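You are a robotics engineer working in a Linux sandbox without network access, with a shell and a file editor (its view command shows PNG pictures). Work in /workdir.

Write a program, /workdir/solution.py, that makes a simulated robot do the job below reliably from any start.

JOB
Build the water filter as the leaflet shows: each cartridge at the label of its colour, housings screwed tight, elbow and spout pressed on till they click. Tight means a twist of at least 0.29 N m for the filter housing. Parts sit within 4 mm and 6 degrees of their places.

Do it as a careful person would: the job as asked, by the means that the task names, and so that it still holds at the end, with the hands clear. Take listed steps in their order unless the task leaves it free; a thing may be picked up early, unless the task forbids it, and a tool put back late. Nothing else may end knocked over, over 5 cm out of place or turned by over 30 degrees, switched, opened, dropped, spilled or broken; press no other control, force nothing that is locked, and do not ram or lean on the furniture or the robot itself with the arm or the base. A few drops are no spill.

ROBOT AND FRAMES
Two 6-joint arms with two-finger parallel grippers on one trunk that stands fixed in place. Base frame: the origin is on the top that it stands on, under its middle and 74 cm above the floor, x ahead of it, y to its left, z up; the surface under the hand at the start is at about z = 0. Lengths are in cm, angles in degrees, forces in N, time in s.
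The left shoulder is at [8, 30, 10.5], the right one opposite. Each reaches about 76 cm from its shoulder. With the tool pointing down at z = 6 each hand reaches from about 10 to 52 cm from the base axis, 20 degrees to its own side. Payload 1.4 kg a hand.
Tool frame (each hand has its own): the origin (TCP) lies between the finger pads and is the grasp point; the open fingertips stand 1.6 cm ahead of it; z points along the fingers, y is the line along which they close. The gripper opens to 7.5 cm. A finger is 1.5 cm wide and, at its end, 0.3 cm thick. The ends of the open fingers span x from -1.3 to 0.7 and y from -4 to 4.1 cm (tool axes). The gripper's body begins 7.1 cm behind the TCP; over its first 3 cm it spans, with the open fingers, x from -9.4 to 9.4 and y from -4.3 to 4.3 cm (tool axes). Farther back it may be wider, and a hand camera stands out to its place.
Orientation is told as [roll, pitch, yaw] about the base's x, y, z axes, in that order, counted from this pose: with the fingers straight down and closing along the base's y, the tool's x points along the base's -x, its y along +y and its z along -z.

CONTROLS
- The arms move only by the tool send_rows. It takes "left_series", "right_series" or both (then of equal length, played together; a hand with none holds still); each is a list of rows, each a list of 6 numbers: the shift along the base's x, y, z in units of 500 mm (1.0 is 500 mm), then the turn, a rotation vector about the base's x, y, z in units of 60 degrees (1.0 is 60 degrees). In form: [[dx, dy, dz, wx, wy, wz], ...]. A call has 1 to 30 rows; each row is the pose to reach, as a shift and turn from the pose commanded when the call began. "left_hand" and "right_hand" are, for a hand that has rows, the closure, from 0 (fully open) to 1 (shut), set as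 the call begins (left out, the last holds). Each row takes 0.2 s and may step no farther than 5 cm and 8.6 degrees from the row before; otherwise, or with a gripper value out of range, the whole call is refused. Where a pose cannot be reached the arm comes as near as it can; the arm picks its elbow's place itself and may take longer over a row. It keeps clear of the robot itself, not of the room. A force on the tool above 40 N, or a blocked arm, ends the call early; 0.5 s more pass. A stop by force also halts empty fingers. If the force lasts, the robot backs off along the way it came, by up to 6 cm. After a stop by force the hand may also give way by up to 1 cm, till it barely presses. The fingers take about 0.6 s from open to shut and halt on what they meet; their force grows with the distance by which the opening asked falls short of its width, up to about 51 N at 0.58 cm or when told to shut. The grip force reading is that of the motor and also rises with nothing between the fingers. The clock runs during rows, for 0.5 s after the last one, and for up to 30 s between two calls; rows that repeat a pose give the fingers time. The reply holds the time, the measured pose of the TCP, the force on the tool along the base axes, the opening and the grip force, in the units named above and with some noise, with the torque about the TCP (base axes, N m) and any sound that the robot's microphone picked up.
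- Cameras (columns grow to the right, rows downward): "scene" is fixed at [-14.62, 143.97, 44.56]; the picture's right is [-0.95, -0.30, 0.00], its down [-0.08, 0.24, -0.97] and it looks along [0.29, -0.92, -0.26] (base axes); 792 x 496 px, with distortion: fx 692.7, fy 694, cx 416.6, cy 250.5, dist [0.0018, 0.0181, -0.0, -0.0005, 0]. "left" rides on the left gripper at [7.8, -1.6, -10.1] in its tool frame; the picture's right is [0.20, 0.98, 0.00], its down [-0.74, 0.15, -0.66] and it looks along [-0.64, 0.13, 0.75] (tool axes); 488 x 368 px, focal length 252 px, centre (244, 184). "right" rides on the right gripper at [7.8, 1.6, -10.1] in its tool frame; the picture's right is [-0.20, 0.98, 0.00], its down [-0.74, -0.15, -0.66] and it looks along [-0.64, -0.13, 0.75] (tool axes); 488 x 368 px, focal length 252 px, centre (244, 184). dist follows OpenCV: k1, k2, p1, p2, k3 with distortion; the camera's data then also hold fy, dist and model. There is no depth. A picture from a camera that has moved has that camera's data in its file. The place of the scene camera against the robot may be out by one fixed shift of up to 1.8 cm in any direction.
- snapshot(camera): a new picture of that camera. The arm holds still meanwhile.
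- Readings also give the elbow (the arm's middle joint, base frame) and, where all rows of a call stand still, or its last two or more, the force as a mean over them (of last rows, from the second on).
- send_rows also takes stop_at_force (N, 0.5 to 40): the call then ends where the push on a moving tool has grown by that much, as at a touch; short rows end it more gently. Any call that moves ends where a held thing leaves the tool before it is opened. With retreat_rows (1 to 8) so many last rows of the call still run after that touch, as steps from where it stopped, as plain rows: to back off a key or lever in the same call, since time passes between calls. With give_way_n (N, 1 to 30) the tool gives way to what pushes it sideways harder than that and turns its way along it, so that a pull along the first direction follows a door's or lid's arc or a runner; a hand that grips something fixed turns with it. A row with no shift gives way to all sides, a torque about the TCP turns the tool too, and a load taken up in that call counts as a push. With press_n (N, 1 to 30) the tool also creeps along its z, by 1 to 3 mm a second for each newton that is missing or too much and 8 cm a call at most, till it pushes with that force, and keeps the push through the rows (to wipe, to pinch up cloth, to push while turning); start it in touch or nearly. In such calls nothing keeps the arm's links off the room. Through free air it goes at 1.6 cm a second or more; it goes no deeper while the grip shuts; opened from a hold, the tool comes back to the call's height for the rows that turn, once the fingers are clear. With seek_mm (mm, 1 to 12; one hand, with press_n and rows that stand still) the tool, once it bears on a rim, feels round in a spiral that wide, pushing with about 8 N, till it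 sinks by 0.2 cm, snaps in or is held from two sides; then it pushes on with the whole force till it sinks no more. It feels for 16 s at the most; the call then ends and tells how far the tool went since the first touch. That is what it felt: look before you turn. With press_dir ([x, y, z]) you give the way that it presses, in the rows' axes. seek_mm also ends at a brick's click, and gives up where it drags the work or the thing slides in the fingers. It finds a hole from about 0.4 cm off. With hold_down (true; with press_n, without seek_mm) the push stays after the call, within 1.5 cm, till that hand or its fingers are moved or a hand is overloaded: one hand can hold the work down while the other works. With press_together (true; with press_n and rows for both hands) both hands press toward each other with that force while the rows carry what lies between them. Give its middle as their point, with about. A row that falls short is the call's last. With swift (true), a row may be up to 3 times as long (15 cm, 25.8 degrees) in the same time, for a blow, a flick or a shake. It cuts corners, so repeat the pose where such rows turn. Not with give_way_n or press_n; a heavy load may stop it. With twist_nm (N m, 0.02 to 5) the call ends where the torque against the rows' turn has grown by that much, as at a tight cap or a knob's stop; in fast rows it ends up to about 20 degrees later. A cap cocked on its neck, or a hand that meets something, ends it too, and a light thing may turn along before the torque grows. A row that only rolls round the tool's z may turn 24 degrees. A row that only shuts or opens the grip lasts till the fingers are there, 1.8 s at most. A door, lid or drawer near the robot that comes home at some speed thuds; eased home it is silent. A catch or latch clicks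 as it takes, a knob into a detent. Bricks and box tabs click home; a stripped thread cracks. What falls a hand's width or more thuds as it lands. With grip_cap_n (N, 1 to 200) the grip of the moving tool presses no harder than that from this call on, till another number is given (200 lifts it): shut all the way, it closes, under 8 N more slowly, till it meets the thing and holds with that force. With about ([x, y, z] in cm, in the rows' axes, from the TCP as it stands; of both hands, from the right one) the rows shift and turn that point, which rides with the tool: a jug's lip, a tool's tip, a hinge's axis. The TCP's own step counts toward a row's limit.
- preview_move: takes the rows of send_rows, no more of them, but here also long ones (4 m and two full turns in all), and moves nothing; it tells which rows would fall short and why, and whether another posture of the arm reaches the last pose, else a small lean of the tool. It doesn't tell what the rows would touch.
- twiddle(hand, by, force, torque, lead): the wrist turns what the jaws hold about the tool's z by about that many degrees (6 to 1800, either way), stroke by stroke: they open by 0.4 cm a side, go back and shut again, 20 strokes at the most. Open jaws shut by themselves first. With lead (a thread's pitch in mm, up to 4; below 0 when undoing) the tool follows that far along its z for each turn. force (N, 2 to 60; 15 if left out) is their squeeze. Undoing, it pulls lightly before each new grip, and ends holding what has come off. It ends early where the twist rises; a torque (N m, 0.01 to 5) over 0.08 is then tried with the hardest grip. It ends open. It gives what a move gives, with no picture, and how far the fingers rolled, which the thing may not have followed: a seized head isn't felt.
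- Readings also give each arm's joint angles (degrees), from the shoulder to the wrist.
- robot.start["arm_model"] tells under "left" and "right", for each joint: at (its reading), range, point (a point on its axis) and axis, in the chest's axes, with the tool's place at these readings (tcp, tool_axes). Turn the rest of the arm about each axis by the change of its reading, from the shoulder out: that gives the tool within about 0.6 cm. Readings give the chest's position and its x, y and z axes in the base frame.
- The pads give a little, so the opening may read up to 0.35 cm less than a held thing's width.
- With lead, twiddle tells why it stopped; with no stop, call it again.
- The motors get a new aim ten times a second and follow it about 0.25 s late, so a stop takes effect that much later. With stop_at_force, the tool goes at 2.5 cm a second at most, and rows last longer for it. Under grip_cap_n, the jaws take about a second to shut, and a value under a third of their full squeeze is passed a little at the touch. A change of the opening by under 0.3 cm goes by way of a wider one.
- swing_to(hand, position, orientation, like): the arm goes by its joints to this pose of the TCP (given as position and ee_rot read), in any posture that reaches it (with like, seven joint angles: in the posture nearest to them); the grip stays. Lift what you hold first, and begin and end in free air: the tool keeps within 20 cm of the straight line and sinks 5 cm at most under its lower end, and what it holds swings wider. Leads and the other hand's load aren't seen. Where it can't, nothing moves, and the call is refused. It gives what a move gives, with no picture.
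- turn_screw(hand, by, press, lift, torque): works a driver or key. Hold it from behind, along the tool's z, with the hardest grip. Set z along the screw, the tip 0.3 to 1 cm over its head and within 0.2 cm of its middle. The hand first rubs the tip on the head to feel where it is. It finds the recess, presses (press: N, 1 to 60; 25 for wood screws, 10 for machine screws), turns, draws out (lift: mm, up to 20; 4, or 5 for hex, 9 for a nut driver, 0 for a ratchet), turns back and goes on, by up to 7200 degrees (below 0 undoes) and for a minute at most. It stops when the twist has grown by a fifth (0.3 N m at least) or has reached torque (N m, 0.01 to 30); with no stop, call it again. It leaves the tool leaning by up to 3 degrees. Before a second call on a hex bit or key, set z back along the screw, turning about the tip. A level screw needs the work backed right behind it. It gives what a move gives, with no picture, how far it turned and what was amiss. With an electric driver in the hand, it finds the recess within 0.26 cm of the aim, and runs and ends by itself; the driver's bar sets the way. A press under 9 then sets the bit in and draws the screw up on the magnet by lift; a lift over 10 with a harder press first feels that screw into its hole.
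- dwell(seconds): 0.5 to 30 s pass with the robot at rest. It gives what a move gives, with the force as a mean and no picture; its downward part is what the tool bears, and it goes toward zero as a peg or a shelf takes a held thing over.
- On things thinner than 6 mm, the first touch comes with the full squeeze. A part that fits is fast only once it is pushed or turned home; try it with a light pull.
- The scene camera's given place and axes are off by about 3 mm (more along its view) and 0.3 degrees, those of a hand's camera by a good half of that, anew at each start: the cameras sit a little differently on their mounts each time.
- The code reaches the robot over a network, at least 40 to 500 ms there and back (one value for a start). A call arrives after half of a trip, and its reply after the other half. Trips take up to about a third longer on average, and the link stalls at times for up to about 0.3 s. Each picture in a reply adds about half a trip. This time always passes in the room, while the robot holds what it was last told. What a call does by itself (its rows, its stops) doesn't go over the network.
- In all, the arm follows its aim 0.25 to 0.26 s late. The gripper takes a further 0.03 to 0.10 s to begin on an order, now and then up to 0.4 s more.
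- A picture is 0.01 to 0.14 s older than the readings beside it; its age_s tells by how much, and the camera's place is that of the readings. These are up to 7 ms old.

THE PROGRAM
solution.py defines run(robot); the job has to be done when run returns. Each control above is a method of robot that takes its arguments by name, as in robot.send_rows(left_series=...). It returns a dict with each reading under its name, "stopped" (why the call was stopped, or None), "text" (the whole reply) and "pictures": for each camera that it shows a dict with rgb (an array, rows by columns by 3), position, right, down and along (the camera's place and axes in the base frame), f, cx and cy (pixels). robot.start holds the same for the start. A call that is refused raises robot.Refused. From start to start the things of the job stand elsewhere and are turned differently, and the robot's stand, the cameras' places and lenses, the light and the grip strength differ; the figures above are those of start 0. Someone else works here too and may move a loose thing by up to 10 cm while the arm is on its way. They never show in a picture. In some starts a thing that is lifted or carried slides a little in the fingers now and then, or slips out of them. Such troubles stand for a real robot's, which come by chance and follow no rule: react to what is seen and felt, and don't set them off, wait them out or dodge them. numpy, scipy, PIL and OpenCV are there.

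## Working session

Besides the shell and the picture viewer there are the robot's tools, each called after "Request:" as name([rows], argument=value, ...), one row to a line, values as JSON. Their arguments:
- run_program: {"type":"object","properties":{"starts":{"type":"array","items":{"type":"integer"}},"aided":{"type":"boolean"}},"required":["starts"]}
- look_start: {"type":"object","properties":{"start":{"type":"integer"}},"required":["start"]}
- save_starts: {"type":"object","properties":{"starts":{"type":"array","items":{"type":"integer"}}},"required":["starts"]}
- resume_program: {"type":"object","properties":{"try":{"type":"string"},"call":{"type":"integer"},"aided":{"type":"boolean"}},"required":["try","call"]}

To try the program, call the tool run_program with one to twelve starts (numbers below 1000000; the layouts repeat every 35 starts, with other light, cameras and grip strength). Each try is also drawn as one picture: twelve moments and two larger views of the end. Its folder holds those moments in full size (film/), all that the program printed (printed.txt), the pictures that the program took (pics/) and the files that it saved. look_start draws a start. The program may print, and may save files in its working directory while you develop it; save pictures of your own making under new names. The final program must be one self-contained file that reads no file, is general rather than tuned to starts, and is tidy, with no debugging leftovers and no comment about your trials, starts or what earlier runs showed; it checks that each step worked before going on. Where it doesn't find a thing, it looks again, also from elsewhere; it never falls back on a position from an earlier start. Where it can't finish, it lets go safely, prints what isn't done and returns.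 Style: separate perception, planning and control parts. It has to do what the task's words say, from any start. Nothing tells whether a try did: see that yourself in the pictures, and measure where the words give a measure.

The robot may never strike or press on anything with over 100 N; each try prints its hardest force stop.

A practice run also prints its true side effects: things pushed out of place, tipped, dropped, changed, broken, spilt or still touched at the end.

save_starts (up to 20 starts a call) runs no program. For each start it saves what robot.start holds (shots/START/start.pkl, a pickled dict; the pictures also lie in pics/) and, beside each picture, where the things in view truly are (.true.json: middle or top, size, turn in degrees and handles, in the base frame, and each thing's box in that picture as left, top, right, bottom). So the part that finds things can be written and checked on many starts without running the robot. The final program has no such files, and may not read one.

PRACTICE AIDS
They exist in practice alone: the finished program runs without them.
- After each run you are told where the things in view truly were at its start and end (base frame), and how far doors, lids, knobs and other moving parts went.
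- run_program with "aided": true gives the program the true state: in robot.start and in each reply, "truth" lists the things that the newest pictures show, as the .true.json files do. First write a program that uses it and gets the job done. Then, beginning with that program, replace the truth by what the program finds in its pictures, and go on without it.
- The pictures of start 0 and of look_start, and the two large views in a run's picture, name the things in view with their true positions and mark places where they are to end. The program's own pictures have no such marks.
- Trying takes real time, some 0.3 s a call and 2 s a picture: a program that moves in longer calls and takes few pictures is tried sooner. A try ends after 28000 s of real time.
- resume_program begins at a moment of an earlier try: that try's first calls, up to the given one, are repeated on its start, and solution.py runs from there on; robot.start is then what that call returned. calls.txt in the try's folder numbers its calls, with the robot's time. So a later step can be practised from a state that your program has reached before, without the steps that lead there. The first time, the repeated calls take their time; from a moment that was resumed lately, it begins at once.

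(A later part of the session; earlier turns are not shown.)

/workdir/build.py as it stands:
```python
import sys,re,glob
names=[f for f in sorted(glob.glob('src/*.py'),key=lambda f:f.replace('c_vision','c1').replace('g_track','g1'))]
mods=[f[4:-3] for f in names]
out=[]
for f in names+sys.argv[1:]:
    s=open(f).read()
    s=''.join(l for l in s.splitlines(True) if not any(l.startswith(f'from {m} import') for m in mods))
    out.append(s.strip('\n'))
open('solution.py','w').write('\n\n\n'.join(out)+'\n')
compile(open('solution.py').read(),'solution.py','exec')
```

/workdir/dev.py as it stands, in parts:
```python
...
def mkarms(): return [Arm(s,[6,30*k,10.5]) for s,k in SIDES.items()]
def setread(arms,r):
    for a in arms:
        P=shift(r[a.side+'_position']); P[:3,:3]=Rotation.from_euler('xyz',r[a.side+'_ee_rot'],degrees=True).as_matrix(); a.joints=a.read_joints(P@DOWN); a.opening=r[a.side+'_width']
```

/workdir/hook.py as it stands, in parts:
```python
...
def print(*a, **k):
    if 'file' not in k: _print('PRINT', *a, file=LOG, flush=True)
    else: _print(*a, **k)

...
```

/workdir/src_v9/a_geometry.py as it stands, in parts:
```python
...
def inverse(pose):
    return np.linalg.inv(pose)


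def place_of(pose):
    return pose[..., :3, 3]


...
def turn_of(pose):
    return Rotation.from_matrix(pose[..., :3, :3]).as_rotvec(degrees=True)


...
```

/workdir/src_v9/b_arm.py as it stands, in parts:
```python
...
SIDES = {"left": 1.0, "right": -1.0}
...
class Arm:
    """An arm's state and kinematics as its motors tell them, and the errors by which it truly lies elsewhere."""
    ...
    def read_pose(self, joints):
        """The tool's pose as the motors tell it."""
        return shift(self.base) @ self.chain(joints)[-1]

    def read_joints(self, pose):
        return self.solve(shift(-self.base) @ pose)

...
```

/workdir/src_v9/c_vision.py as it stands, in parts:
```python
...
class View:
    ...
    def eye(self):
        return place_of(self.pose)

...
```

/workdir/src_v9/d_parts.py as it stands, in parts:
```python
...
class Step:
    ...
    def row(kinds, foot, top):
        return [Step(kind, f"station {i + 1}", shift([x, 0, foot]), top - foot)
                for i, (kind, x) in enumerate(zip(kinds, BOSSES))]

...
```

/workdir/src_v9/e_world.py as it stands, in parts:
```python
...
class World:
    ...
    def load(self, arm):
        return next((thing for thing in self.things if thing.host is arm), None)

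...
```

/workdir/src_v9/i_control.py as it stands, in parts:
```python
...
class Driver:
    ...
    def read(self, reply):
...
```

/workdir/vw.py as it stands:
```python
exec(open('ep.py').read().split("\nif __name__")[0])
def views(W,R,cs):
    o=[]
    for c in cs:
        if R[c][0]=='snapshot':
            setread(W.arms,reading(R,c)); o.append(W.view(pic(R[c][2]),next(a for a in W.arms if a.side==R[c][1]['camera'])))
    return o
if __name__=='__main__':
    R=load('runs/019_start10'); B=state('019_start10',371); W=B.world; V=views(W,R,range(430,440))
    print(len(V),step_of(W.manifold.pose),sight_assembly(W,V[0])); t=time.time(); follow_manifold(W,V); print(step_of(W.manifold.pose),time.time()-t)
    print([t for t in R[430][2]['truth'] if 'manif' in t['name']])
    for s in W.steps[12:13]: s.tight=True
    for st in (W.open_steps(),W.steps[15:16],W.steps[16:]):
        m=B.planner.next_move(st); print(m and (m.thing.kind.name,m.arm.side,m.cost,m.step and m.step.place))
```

```bash
cd /workdir; for f in runs/02[457]*/log.txt; do awk -v f=$f '/MOVE (elbow|spout)/{t=$2" "$3" "$5} /stop_at_force.: 25/{n++; F=$0; sub(/.* F /,"",F); sub(/ w .*/,"",F)} /SLIDE (elbow|spout)/{if(n) print t,n,$3,F; n=0}' $f; done | sort | awk '$4>1||$5=="False"'; for f in runs/02[457]*/log.txt; do grep -c "SLIDE \(elbow\|spout\) True" $f; done | paste -sd+ | bc; cat > t27.py <<'EOF'
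exec(open('vw.py').read().split("\nif __name")[0])
A=[];Bq=[]
for run in ('027_start131','025_start117','027_start139'):
  R=load('runs/'+run); arms=mkarms() if 'mkarms' in globals() else [Arm(s,[6,30*k,10.5]) for s,k in SIDES.items()]
  st=R[0][2]; chest,models=np.array(st['chest position']),st['arm_model']
  arms=[Arm(side, chest + [*models[side]["point"][0][:2], models[side]["point"][1][2]]) for side in SIDES]
  setread(arms,st); cmd={a.side:a.read_pose(a.joints) for a in arms}; A=[];Bq=[]
  for nm,k,r in R[1:]:
    if nm!='send_rows' or isinstance(r,str): continue
    setread(arms,r); a=next(a for a in arms if a.side+'_series' in k); row=np.array(k[a.side+'_series'][-1]); c=cmd[a.side].copy()
    c[:3,3]+=row[:3]*50; c[:3,:3]=Rotation.from_rotvec(row[3:]*60,degrees=True).as_matrix()@c[:3,:3]
    if r['stopped'] or 'out of reach' in r['text']: cmd[a.side]=a.read_pose(a.joints); continue
    cmd[a.side]=c; P=a.read_pose(a.joints); M=a.read_pose(a.joints+.01*np.eye(6))
    tau=(place_of(M-P)/100@r[a.side+'_ft_force']+np.radians(turn_of(M@inverse(P)))@r[a.side+'_ft_torque'])/np.radians(.01)
    A.append(-tau); Bq.append(a.read_joints(c)-a.joints)
  A=np.array(A);Bq=np.array(Bq)
  for j in range(6):
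    m=np.abs(A[:,j])>np.percentile(np.abs(A[:,j]),90); p=np.polyfit(A[m,j],Bq[m,j],1); print(run,j,'deg/Nm',p,'max',np.abs(A[:,j]).max().round(2),'res',np.std(Bq[m,j]-np.polyval(p,A[m,j])).round(2), 'all',np.polyfit(A[:,j],Bq[:,j],1))
EOF
python t27.py
```

```text
elbow left 40 2 True [-0.4, 3.2, 11.9] T [0.51, -0.23, 0.16]
elbow left 40 4 True [-4.6, 9.0, 17.9] T [0.47, 0.21, 0.03]
elbow left 40 4 True [-5.5, 10.2, 16.0] T [0.29, 0.26, -0.12]
elbow left 40 5 False [-4.1, 9.7, 17.0] T [0.54, 0.13, 0.06]
elbow left 40 5 False [-5.1, 11.7, 18.7] T [0.5, 0.05, 0.05]
elbow left 40 5 False [-5.5, 15.4, 21.3] T [0.34, 0.05, -0.04]
elbow left 40 5 True [-4.4, 12.6, 16.1] T [0.45, 0.16, -0.02]
elbow left 40 5 True [-7.6, 11.5, 22.3] T [0.61, -0.12, 0.14]
elbow right 40 3 True [-3.0, -7.9, 16.2] T [-0.54, 0.04, -0.1]
elbow right 40 4 True [-3.2, -8.4, 17.2] T [-0.34, -0.3, -0.1]
elbow right 40 4 True [0.1, -8.9, 17.5] T [-0.25, 0.21, 0.36]
spout left 10 3 True [-0.9, -0.4, 16.7] T [0.2, -0.19, -0.03]
spout left 20 2 True [0.5, -0.5, 8.3] T [0.43, 0.24, 0.06]
spout left 20 5 False [-3.9, -0.5, 1.4] T [0.04, -0.14, 0.13]
spout left 20 5 False [0.5, -0.1, 3.8] T [-0.07, 0.2, 0.01]
spout left 20 5 False [1.1, 0.9, 10.2] T [-0.09, 0.3, 0.02]
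spout left 20 5 False [2.0, 0.7, 6.3] T [-0.09, 0.22, -0.03]
spout left 30 2 True [0.7, -4.1, 9.0] T [0.41, 0.22, 0.1]
spout left 40 2 True [-0.2, -1.2, 5.4] T [0.4, 0.31, 0.17]
spout left 40 2 True [-0.5, -4.3, 9.4] T [0.24, 0.23, 0.06]
spout right 20 2 True [0.3, 0.1, 9.8] T [-0.22, 0.17, 0.04]
spout right 30 2 True [0.3, 2.5, 8.1] T [-0.21, 0.22, -0.09]
027_start131 0 deg/Nm [ 0.3  -0.05] max 1.62 res 0.21 all [0.3  0.01]
027_start131 1 deg/Nm [ 0.57 -0.04] max 7.62 res 0.64 all [ 0.52 -0.09]
027_start131 2 deg/Nm [0.3  0.31] max 3.05 res 0.53 all [0.35 0.11]
027_start131 3 deg/Nm [-0.01 -0.31] max 2.5 res 0.54 all [-0.14 -0.31]
027_start131 4 deg/Nm [1.55 0.27] max 0.71 res 0.7 all [0.9  0.07]
027_start131 5 deg/Nm [4.63 0.49] max 0.64 res 0.72 all [4.41 0.17]
025_start117 0 deg/Nm [ 0.29 -0.15] max 2.66 res 0.34 all [ 0.27 -0.03]
025_start117 1 deg/Nm [ 0.67 -0.  ] max 7.5 res 0.69 all [0.48 0.06]
025_start117 2 deg/Nm [ 0.27 -0.12] max 3.04 res 0.63 all [ 0.32 -0.12]
025_start117 3 deg/Nm [-0.07  0.  ] max 2.4 res 0.46 all [-0.19 -0.15]
025_start117 4 deg/Nm [2.32 0.06] max 1.28 res 0.77 all [1.58 0.01]
025_start117 5 deg/Nm [3.71 0.51] max 0.79 res 0.86 all [3.47 0.17]
027_start139 0 deg/Nm [ 0.22 -0.06] max 1.43 res 0.38 all [ 0.21 -0.02]
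027_start139 1 deg/Nm [-0.06 -0.02] max 2.02 res 0.68 all [-0.07 -0.05]
027_start139 2 deg/Nm [ 0.24 -0.07] max 3.19 res 0.48 all [0.25 0.01]
027_start139 3 deg/Nm [-0.1  -0.21] max 2.81 res 0.53 all [-0.18 -0.2 ]
027_start139 4 deg/Nm [0.4 0.2] max 0.55 res 0.67 all [0.44 0.09]
027_start139 5 deg/Nm [3.73 0.41] max 0.58 res 0.83 all [3.34 0.13]bash: bc: command not found
```

```bash
cd /workdir && ls && grep -n "def elbow_grasps" -A32 src/h_plan.py && grep -n "def next_aim" -A30 src/h_plan.py
```

```text
a1.py
base0.py
build.py
cal5.pkl
cp.py
crop.py
cz.py
dev.py
ds.py
dump.py
dump2.py
e.py
e1.py
e2.py
e3.py
e4.py
elv.pkl
elv.py
elw.py
elx.py
ep.py
ep2.py
epi
ev.py
ev2.py
exp1.py
exp2.py
exp3.py
exp4.py
exp5.py
exp_prev.py
explib.py
fa.py
fing.py
fr.py
gather.py
geo.py
gripmask.pkl
hfit.py
hook.py
hs.py
hs2.py
hs3.py
hs4.py
inject.py
inject2.py
kin.py
lag.pkl
lg
ll
manposes.pkl
mont.py
par
pics
pk.py
pv.py
pv2.py
pv3.py
q.py
q2.py
q3.py
rep.py
replay.py
replay2.py
res.py
runs
seed.py
shape_man.py
shape_parts.py
shapefit.py
shots
slides.py
solution.py
spoutviews.pkl
src
src_v1
src_v2
src_v3
src_v4
src_v5
src_v6
src_v7
src_v8
src_v9
st.py
start0
sub.py
summ
sv.py
sv2.py
sv3.py
sv4.py
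sy.py
sy2.py
sy3.py
sy4.py
sy5.py
sy6.py
t1.py
t10.py
t11.py
t12.py
t13.py
t14.py
t15.py
t16.py
t17.py
t18.py
t19.py
t2.py
t20.py
t21.py
t22.py
t23.py
t24.py
t25.py
t26.py
t27.py
t3.py
t4.py
t5.py
t6.py
t7.py
t8.py
t9.py
tdet.py
tfall.py
tl.py
tp
tplan.py
tq.py
tr.py
truthlib.py
ts.py
v
views_elbow.pkl
views_spout.pkl
vw.py
yw.py
64:def elbow_grasps():
65-    """Across its side port, in tight places with the very tips, and, to turn it or stand it up, along it."""
66-    across = [Grasp(pinch(2.35, tilt, (0, 0.6), azimuth), 1.9, abs(tilt) / 30 + 3 * (tilt > 20))
67-              for tilt, azimuth in grid((-30, -20, -10, 0, 15, 30, 40), (0, 180))]
68-    across += [Grasp(pinch(2.35, tilt, (0, 1.0), azimuth + skew), 1.9, 8 + abs(skew) / 3)
69-               for (tilt, azimuth), skew in itertools.product(((-12, 180), (0, 180), (31, 0), (34, 0)), (-7, 0, 7))]
70-    along = [Grasp(pinch(2.35, tilt, (0, 0.6), azimuth, (-0.68, 0)), 3.3, 3, exact=False)
71-             for tilt, azimuth in grid((0, 15, 30, 45, 60), (-90, 90))]
72-    laid = [Grasp(pinch(2.35, tilt, (-0.3 * np.sign(tilt), 1.15), azimuth, (-0.68, 0)), 3.3, 5, exact=False)
73-            for tilt, azimuth in grid((-46, 53, *LAID_TILTS), (-90, 90))]
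74-    return across + along + laid
75-
76-
77-def spout_grasps():
78-    """By its neck or high on its riser and, to turn it or stand it up, lower down."""
79-    neck = [Grasp(pinch(10.2, tilt, (-0.2, 0.2), azimuth, (0, -0.2)), 0.8, abs(tilt) / 30, standoff=3.5, flat=True)
80-            for tilt, azimuth in grid(range(-40, 46, 10), (-90, 90))]
81-    riser = [Grasp(pinch(7.8, 58, (0, 0.7), azimuth), 0.8, 8, standoff=3.5) for azimuth in range(-150, -29, 20)]
82-    low = [Grasp(pinch(height, tilt, (0, 0.7), np.sign(tilt) * azimuth), 0.8, 4, exact=False)
83-           for height, tilt, azimuth in grid((5.0, 7.5), (58, 72, -50), range(-180, 1, 30))]
84-    laid = [Grasp(pinch(5.0, tilt, (0, 1.1), np.sign(tilt) * azimuth), 0.8, 5, exact=False)
85-            for tilt, azimuth in grid((-56, 60, *LAID_TILTS), range(-180, 1, 45))]
86-    return neck + riser + low + laid
87-
88-
89-LAID_TILTS = (-115, -95, -75, 75, 95, 115)
90-RING_TILTS = (0, 10, 20, 30, 40)
91-GRASPS = {SEAL: tip_grasps(5.8, 0.25, -0.4, RING_TILTS) + tip_grasps(5.8, 0.25, 0.02, RING_TILTS, 8),
92-          WASHER: washer_grasps(), CAP: cap_grasps(), HOUSING: barrel_grasps(HOUSING, 25), ELBOW: elbow_grasps(),
93-          SPOUT: spout_grasps(), **{kind: barrel_grasps(kind, 15) for kind in CARTRIDGES}}
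94-
95-
96-@dataclass
143:def next_aim(kind, sight_line, catches):
144-    """Where beside its seat to aim a part next, given each earlier aim and the place at which the part then caught.
145-
146-    A picture tells least along its line of sight; the height of the catches tells how far it has erred there,
147-    except for a ring, which tips in the fingers.
148-    """
149-    if not catches:
150-        return np.zeros(2)
151-    aims, places = map(np.array, zip(*catches))
152-    slope, height = norm(sight_line[:2]) / max(sight_line[2], 1.0), np.median(places[:, 2])
153-    centre = [height * slope / (1 + (0.35 * slope) ** 2) * (abs(height) < 0.8 and kind not in RINGS), 0]
154-    offsets = grid(np.linspace(-1.2, 1.2, 61), np.linspace(-0.8, 0.8, 41)) * (0.5 if kind in RINGS else 1)
155-    chances = (1 + norm(offsets / [np.clip(0.15 * slope, 0.13, 0.3), 0.09]) ** 2 / 2) ** -2
156-    spots = (offsets + centre) @ turn(Z, heading(sight_line))[:2, :2].T
157-    chances *= np.prod(1 - 0.85 * np.exp(-(norm(spots[:, None] - places[:, :2]) / 0.14) ** 4), 1)
158-    likeliest = spots[cv2.GaussianBlur(chances.reshape(61, 41), (0, 0), 2).argmax()]
159-    return likeliest - np.clip(np.sum(places[:, :2] - aims, 0) / (len(aims) + 1), -0.25, 0.25)
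160-
161-
162-def screens(thing, eyes, points):
163-    """For each eye and each point: whether an upright thing stands between them."""
164-    rays, top = eyes[:, None] - points, thing.middle + Z * thing.kind.height / 2 - points
165-    nearest = np.sum((rays * top)[..., :2], -1) / np.sum(rays[..., :2] ** 2, -1)
166-    return norm((np.clip(nearest, 0, top[:, 2] / rays[..., 2])[..., None] * rays - top)[..., :2]) < thing.kind.radius
167-
168-
169-class Planner:
170-    def __init__(self, world):
171-        self.world = world
172-        self.rng = np.random.default_rng(0)
173-        self.mishaps = {arm: [] for arm in world.arms}  # postures in which something went wrong
```

```bash
cd /workdir && cat src/j_task.py
```

```text
from i_control import *
# ======================================================================================
# The job
# ======================================================================================

SQUEEZE = {SEAL: 5, WASHER: 15, CAP: 20, HOUSING: 200, ELBOW: 200, SPOUT: 200, **dict.fromkeys(CARTRIDGES, 30)}
TWIST = 0.55  # N m as read: the 0.29 that count as tight, the joints' friction and a margin
MOST_SETBACKS, MOST_CATCHES = 30, 36


class Builder:
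    def __init__(self, robot):
        chest, models = np.array(robot.start["chest position"]), robot.start["arm_model"]
        self.arms = [Arm(side, chest + [*models[side]["point"][0][:2], models[side]["point"][1][2]]) for side in SIDES]
        self.world = World(self.arms)
        self.planner = Planner(self.world)
        self.driver = Driver(robot, self.arms)
        self.parked_views = []
        self.move = None

    def build(self):
        """Work through the leaflet. After a setback, put things straight and go on from how they then stand."""
        world, setbacks = self.world, 0
        self.begin()
        for _ in range(8 * len(world.steps)):
            if not world.open_steps():
                break
            try:
                self.free_hands()
                self.advance(world.open_steps())
            except Setback as setback:
                setbacks += 4 if isinstance(setback, Impasse) else 1
                if self.move:
                    self.planner.shun(self.move)
                print(f"Trying again: {setback}.")
                if setbacks > MOST_SETBACKS:
                    raise

    def advance(self, steps):
        world = self.world
        if world.lost_at is not None or {MANIFOLD, *(step.kind for step in steps)} & set(world.missing()):
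            self.search()
            if steps != world.open_steps():
                return
        if any(step.part for step in steps):
            self.screw(next(step for step in steps if step.part))
            return
        self.move = world.manifold and self.planner.at_a_pinch(self.planner.next_move, steps)
        if not self.move:
            self.search()
            raise Impasse(f"no way is found to mount the {steps[0].kind.name}")
        view = self.pick(self.move)
        if self.move.step:
            self.mount(self.move, view)
        else:
            self.put_down(self.move, self.move.target)

    # ---- Getting about ----

    def go(self, arm, joints, opening=None):
        way = self.planner.route(arm, joints, max(arm.opening, opening or 0))
        self.driver.travel(arm, way, opening, 0.8 if self.world.load(arm) else 1.0)

    def park(self, but=None):
        for arm in self.arms:
            if arm is not but and joint_distance(arm.joints, PARKED) > 5:
                self.go(arm, PARKED)

    def draw_back(self, arm, distance):
        """Back out along the fingers, as far as the arm can."""
        way = arm.reach(arm.pose @ shift(-Z * np.linspace(0.1, distance, 10)[:, None]))
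        self.driver.travel(arm, arm.within(way[:max(1, leading(arm.slack(way) > -6))], 1.2), pace=0.5)

    def grips(self, arm, kind, grasp):
        return max(grasp.width * kind.squeezed - 0.7, 0.3) < arm.opening < grasp.width + 0.6

    def free_hands(self):
        """Put back what a hand still holds, and get an empty hand clear of what it has reached for."""
        move = self.move
        if not move:
            return
        arm, thing = move.arm, move.thing
        if thing.host is arm and self.grips(arm, thing.kind, move.grasp) and not self.driver.load_slipped():
            move.returns += 1
            if move.returns < 3:
                self.put_down(move, move.source)
                return
            if move.returns == 3:
                self.driver.press(arm, shift(-Z * thing.pose[2, 3]) @ arm.pose, 8)
        if thing.host is arm:
            self.world.lose(thing)
        self.move = None
        self.driver.stay(arm, move.grasp.opening)
        self.draw_back(arm, move.grasp.standoff)

    def finish(self):
        """Leave the hands empty and clear, and tell what isn't done."""
        for action in 4 * [self.free_hands] + [self.park]:
            try:
                action()
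            except Setback as setback:
                print(f"While getting clear: {setback}.")
        undone = [f"{step.kind.name} at {step.place}" for step in self.world.steps if not step.done]
        print(f"Not done: {', '.join(undone)}." if undone else "The filter is built.")

    # ---- Looking ----

    def view(self, arm=None):
        return self.world.view(self.driver.picture(arm.side if arm else "scene"), arm)

    def nearest_arms(self, point):
        return sorted(self.arms, key=lambda arm: norm(arm.base - point))

    def tour(self, arms, count, focus=None, earlier=()):
        views, blinkers = [], [view for view in self.parked_views if view.arm in arms]
        for arm, stops in self.planner.lookouts(blinkers, count, focus, earlier).items():
            self.park(but=arm)
            for joints in stops:
                self.go(arm, joints, 0.3)
                views.append(self.view(arm))
        return views

    def begin(self):
        """Find the board, the arms' errors and all things."""
        world = self.world
        world.board = find_board(self.view())
        for arm in self.arms:
            calibrate_mount(View(self.driver.picture(arm.side), arm))
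            self.go(arm, PARKED)
            self.driver.stay(arm, 0.3)
        for arm in (None, None, *self.arms):
            world.board = world.board or find_board(self.view(arm))
        if not world.board:
            raise Setback("the drying board isn't seen")
        self.parked_views = [self.view(arm) for arm in self.arms]
        views = self.tour(self.arms, 7)
        calibrate_on_board(world, views)
        world.casts = colour_casts(world, views)
        take_stock(world, views)
        self.search(views)
        world.as_laid_out = False

    def search(self, views=()):
        """Look for what is missing: round the place where it was lost, then everywhere."""
        world, focus, views = self.world, self.world.lost_at, list(views)
        rounds = [(self.arms, 4, None), (self.arms, 4, None)]
        if focus is not None:
            near, far = self.nearest_arms(focus)
            rounds = [([near], 3, focus), ([far], 3, focus)] + rounds
        for arms, count, centre in rounds:
            if views and not world.missing():
                break
            if world.glimpsed_at is not None:
                views += self.tour([self.nearest_arms(world.glimpsed_at)[0]], 2, world.glimpsed_at)
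                take_stock(world, views)
            if not views or world.missing():
                views += self.tour(arms, count, centre, views)
                take_stock(world, views)
        world.uncharted, world.lost_at, world.glimpsed_at = [], None, None

    # ---- Taking and putting ----

    def pick(self, move):
        """Take a thing and lift it. Gives the view of it in the fingers."""
        thing, arm, grasp, driver = move.thing, move.arm, move.grasp, self.driver
        hold = inverse(thing.pose) @ move.source
        self.park(but=arm)
        self.go(arm, self.planner.lead_in(arm, move.source @ grasp.pose, grasp), grasp.opening)
        for backs in ([grasp.standoff - 0.7], [0.7, 0.0]):
            view = self.view(arm)
            if not sight(self.world, view, thing):
                self.world.lose(thing)
                raise Setback(f"the {thing.kind.name} isn't where it was")
            if norm(place_of(thing.pose @ hold - move.source)) > 1.5:
                raise Setback(f"the {thing.kind.name} has moved")
            if grasp.flat and backs[0] < 1:
                sight_neck(self.world, view, thing)
            for back in backs:
                tolerance = 0.12 + 0.25 * back
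                if driver.settle(arm, thing.pose @ hold @ grasp.pose @ shift(-Z * back), tolerance) > tolerance + 0.5:
                    raise Setback(f"the hand doesn't get to the {thing.kind.name}")
        move.source = thing.pose @ hold
        driver.grip(arm, SQUEEZE[thing.kind])
        self.check_grip(move)
        seat = inverse(arm.pose) @ move.source
        if grasp.flat:
            seat = swing(seat[:3, 0], grasp.pose[0, :3]) @ seat
        thing.host, thing.seat = arm, shift(-Y * place_of(seat @ grasp.pose)) @ seat
        lift = max(move.step.entry + 1 - self.off_seat(move)[2], 0.5) if self.over_seat(move) else LIFT
        driver.glide(arm, shift(Z * lift) @ arm.pose, pace=0.3)
        return self.look_at_load(move, lift)

    def off_seat(self, move):
        """Where a part is, counted from its seat."""
        return place_of(inverse(self.world.manifold.pose @ move.step.seat) @ move.thing.pose)

    def over_seat(self, move):
        return move.step is not None and norm(self.off_seat(move)[:2]) < 3 and not lying(move.thing.pose)

    def check_grip(self, move):
        if not self.grips(move.arm, move.thing.kind, move.grasp):
            raise Setback(f"the {move.thing.kind.name} isn't in the fingers")

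    def look_at_load(self, move, lifted=0.0):
        self.check_grip(move)
        view = self.view(move.arm)
        sight_held(self.world, view, move.thing, lifted)
        if move.step and not move.returns and not self.planner.can_mount(move):
            raise Setback(f"the {move.thing.kind.name} has slid in the fingers")
        return view

    def let_go(self, move):
        """Open the fingers and back out. Gives the view of the thing that was left."""
        self.driver.stay(move.arm, move.grasp.opening)
        pose = move.thing.pose
        move.thing.rest_on(self.world.landmark(move.thing.kind, pose), pose)
        self.draw_back(move.arm, move.grasp.standoff)
        self.move = None
        return self.view(move.arm)

    def put_down(self, move, pose):
        """Set a thing down and see where it rests. For a spout that may have swung round, one view isn't enough."""
        thing, arm = move.thing, move.arm
        self.go(arm, arm.within(arm.reach(shift(Z * LIFT) @ self.planner.setting_down(move, pose))))
        self.look_at_load(move)
        self.driver.press(arm, shift(-Z * 0.1) @ self.planner.setting_down(move, pose))
        if self.driver.bears(arm):
            self.driver.relax(arm)
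        if not sight(self.world, self.let_go(move), thing):
            self.world.lose(thing)
        elif thing.kind is SPOUT and (move.returns or not move.grasp.flat):
            find_arch(self.world, self.tour([arm], 4, thing.middle), thing)

    def mount(self, move, view):
        """Bring the part in the fingers into its seat, let go, and see that it sits there."""
        thing, arm, step, world, driver = move.thing, move.arm, move.step, self.world, self.driver
        seat = inverse(world.manifold.pose) @ move.target
        seat[:3, 3] = place_of(step.seat)

        def tool_at(height, aside=(0, 0)):
            return world.manifold.pose @ shift([*aside, height]) @ seat @ inverse(thing.seat)

        def look():
            return sight_assembly(world, self.look_at_load(move))

        def hover():
            tools = [tool_at(step.entry + above) for above in HOVERS]
            return next((tool for tool in tools if arm.slack(arm.reach(tool)) > -1), tools[-1])

        def approach():
            for share in (0.32, 0.6):
                self.go(arm, self.planner.vantage(view, hover(), share))
                if look():
                    break
            else:
                world.lost_at = world.manifold.middle
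                raise Setback("the manifold isn't where it was")
            if norm(place_of(hover() - arm.pose)) > 2:
                self.go(arm, driver.line(arm, hover())[-1])
                look()

        def line_up():
            if not (thing.kind in RINGS and self.over_seat(move)):
                approach()
            for above in (0.9, 0.35):
                self.aim(move, tool_at(step.entry + above), 0.15, 4)
                look()

        driver.sounds.clear()
        catches = []
        for tried in range(MOST_CATCHES):
            if tried % 9 == 0:
                line_up()
            sight_line = place_of(arm.pose @ arm.mount - thing.pose) @ world.manifold.pose[:3, :3]
            aside = next_aim(thing.kind, sight_line, catches)
            caught_at = self.slide_on(move, tool_at, aside)
            if caught_at is None:
                break
            catches.append((aside, caught_at - Z * step.entry))
        else:
            raise Setback(f"the {thing.kind.name} doesn't go on")
        inspect(world, self.let_go(move), thing, step)
        if not step.part:
            raise Setback(f"the {thing.kind.name} doesn't sit right")

    def aim(self, move, tool, tolerance, tries):
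        if self.driver.settle(move.arm, tool, tolerance, place_of(move.thing.seat), tries) > 0.7:
            raise Setback(f"the {move.thing.kind.name} doesn't get over its seat")

    def slide_on(self, move, tool_at, aside):
        """Lower the part till it is home. If it catches, lift it clear again and tell where it caught."""
        thing, arm, step, driver = move.thing, move.arm, move.step, self.driver
        ring = thing.kind in RINGS

        def press_to(level, limit=15):
            driver.press(arm, tool_at(level, aside), limit)
            self.check_grip(move)

        def height():
            return self.off_seat(move)[2]

        def stays_level():
            seen = sight_held(self.world, self.view(arm), thing)
            return seen and angle_between(axis_of(thing.pose), axis_of(self.world.manifold.pose)) < 10

        def sinks_to(level):
            """Friction may keep the arm short, so a part that isn't clearly caught gets a second push."""
            for aim, highest in ((level, np.inf), (level - 0.45, level + 0.72 + ring)):
                if level + 0.33 < height() < highest:
                    press_to(aim)
                    if ring and not stays_level():
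                        return False
            return height() < level + 0.42

        def clicks():
            for depth in (0.8, 1.6, 2.6, 3.6, 4.6):
                if not driver.heard("snap", "click") and height() > -1:
                    press_to(-depth, 25)
            step.clicked = driver.heard("snap", "click")
            driver.relax(arm)
            return step.clicked

        if any(aside):
            self.aim(move, tool_at(step.entry + 0.3, aside), 0.13, 2)
        press_to(step.entry - 0.3)
        caught_at = self.off_seat(move)
        if sinks_to(step.entry - 0.9) and sinks_to(1.2):
            driver.press(arm, tool_at(move.grasp.drop or -0.25, aside))
            if sinks_to(move.grasp.drop) if thing.kind.round else height() < 0.75 and clicks():
                return None
        caught_at[2] = height()
        driver.glide(arm, shift(Z * max(0.6, step.entry + 0.6 + 0.5 * ring - caught_at[2])) @ arm.pose, pace=0.3)
        self.look_at_load(move)
        if not ring and not -1 < caught_at[2] < step.entry + 0.8:
            raise Setback(f"the {thing.kind.name} doesn't sit in the fingers as it seemed to")
        return caught_at

    # ---- Screwing ----

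    def screw(self, step):
        """Turn a housing that stands on its thread, stroke by stroke, till it is tight."""
        housing, driver = step.part, self.driver
        strokes = self.planner.at_a_pinch(self.planner.strokes, housing)
        if not strokes:
            self.search()
            raise Impasse("no hand can turn the housing")
        arm, grasp, first, last, door = strokes
        wide, turned, alarm = grasp.width + 1.3, 0.0, 0.27

        def tool_at(angle):
            return housing.pose @ turn(Z, angle) @ grasp.pose

        def angle_now():
            middle = (first + last) / 2
            return middle + heading((grasp.pose @ inverse(tool_at(middle)) @ arm.pose @ inverse(grasp.pose))[:, 0])

        def arc(angles):
            return arm.reach(housing.pose @ turn(Z, angles) @ inverse(housing.pose) @ arm.pose)

        def tightens():
            """Twist harder by steps. The last ones also press down, so that the manifold doesn't turn along."""
            for sinking in (0, 0, 0.3, 0.3, 0.3, 0.3, 0.3):
                driver.wind(arm, arm.reach(shift(-Z * sinking) @ arm.tool(arc([-1, -2, -2, -2]))))
                twist = driver.torque(arm) @ axis_of(housing.pose)
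                if twist > TWIST:
                    break
            driver.relax(arm)
            return twist > TWIST

        self.park(but=arm)
        self.go(arm, arm.reach(tool_at(door) @ shift(-4 * Z)), wide)
        inspect(self.world, self.view(arm), housing, step)
        if not step.part:
            raise Setback("the housing doesn't stand on its thread")
        self.move = Move(housing, arm, grasp, housing.pose, housing.pose, 0.0)
        driver.glide(arm, tool_at(door))
        while not step.tight:
            if turned > 8 * 360:
                raise Setback("the housing doesn't get tight")
            driver.travel(arm, arm.reach(tool_at(np.linspace(angle_now(), first, 20))))
            driver.settle(arm, tool_at(first), 0.25)
            driver.grip(arm, SQUEEZE[HOUSING])
            self.check_grip(self.move)
            share = np.linspace(0, 1, int((first - last) / (7 if turned < 600 else 4.5)) + 2)[1:]
            sinking = shift(-Z * (np.minimum(3 * share, 0.4) + share * THREAD_PITCH * (first - last) / 360)[:, None])
            if driver.wind(arm, arm.reach(sinking @ arm.tool(arc(share * (last - first)))), twist_nm=alarm):
                step.tight = tightens()
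                alarm = min(alarm + 0.05, 0.4)
            turned += first - angle_now()
            housing.seat[2, 3] = max(TIGHT_FOOT, housing.seat[2, 3] - THREAD_PITCH * (first - angle_now()) / 360)
            driver.relax(arm, wide)
        driver.travel(arm, arm.reach(tool_at(np.linspace(angle_now(), door, 20))))
        self.draw_back(arm, 4)
        self.move = None
        if not sight_assembly(self.world, self.view(arm)):
            self.world.lost_at = self.world.manifold.middle


def run(robot):
    builder = Builder(robot)
    try:
        builder.build()
    except Exception as trouble:
        print(f"Giving up: {trouble}.")
    builder.finish()
```

```bash
cd /workdir && rm -rf src_v10 && cp -r src src_v10 && python build.py && wc -l solution.py && awk 'length>120' solution.py | wc -l && grep -n "open(\|pickle\|truth\|np.load\|np.save\|imwrite\|imread" solution.py; python -c "import solution; print('ok')"; python -m pyflakes solution.py 2>&1 | head; head -30 solution.py; diff -r src src_v9 | head -80
```

```text
2841 solution.py
0
ok
python3.13: No module named pyflakes
"""Builds the three-stage water filter of the leaflet.

Perception fits the things' contours to the cameras' pictures and, from all sightings, reckons the arms' errors.
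Planning chooses arms, grasps, detours and clear ways. Control sends the soft arms along them.
The job takes the leaflet's steps in their order and checks each by sight, feel or sound.
"""
import copy
import itertools
from collections import Counter
from dataclasses import dataclass, field, replace
from functools import cached_property

import cv2
import numpy as np
from scipy.sparse.csgraph import dijkstra
from scipy.spatial.transform import Rotation

# ======================================================================================
# Geometry. Lengths are in cm and angles in degrees; a pose is a 4 x 4 matrix.
# ======================================================================================

X, Y, Z = np.eye(3)


def norm(v):
    return np.linalg.norm(v, axis=-1)


def unit(v):
    return np.asarray(v) / np.maximum(norm(v), 1e-12)[..., None]
diff -r src/g2_find.py src_v9/g2_find.py
44c44
<     tilts = [20, 40] + [65, 90] * (kind is not SEAL) + [115] * (kind is HOUSING)
---
>     tilts = [20, 40] + [65, 90] * (kind not in RINGS) + [115] * (kind is HOUSING)
273,274c273
<         known = [other.middle for other in world.things if other.kind.radius == kind.radius]
<         if any(norm(middle - thing.middle) < kind.radius for middle in known) or kind is SEAL and lying(fit.pose):
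---
>         if kind in RINGS and abs(fit.pose[2, 2]) < 0.7:
diff -r src/h_plan.py src_v9/h_plan.py
52,57d51
< def washer_grasps():
<     """From above and, if it stands on its edge, from the side."""
<     edgewise = [replace(grasp, exact=False) for grasp in tip_grasps(2.8, 0.22, -0.4, (-40, 50, 58), 2)]
<     return tip_grasps(2.8, 0.22, -0.4, RING_TILTS) + tip_grasps(2.8, 0.22, 0.02, RING_TILTS, 8) + edgewise
< 
< 
92,93c86,88
<           WASHER: washer_grasps(), CAP: cap_grasps(), HOUSING: barrel_grasps(HOUSING, 25), ELBOW: elbow_grasps(),
<           SPOUT: spout_grasps(), **{kind: barrel_grasps(kind, 15) for kind in CARTRIDGES}}
---
>           WASHER: tip_grasps(2.8, 0.22, -0.4, RING_TILTS) + tip_grasps(2.8, 0.22, 0.02, RING_TILTS, 8),
>           CAP: cap_grasps(), HOUSING: barrel_grasps(HOUSING, 25), ELBOW: elbow_grasps(), SPOUT: spout_grasps(),
>           **{kind: barrel_grasps(kind, 15) for kind in CARTRIDGES}}
129c124
<     if kind in (WASHER, *CARTRIDGES) and lying(pose):
---
>     if kind in CARTRIDGES and lying(pose):
diff -r src/j_task.py src_v9/j_task.py
198c198
<         return move.step is not None and norm(self.off_seat(move)[:2]) < 3 and not lying(move.thing.pose)
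---
>         return move.step is not None and norm(self.off_seat(move)[:2]) < 3
```

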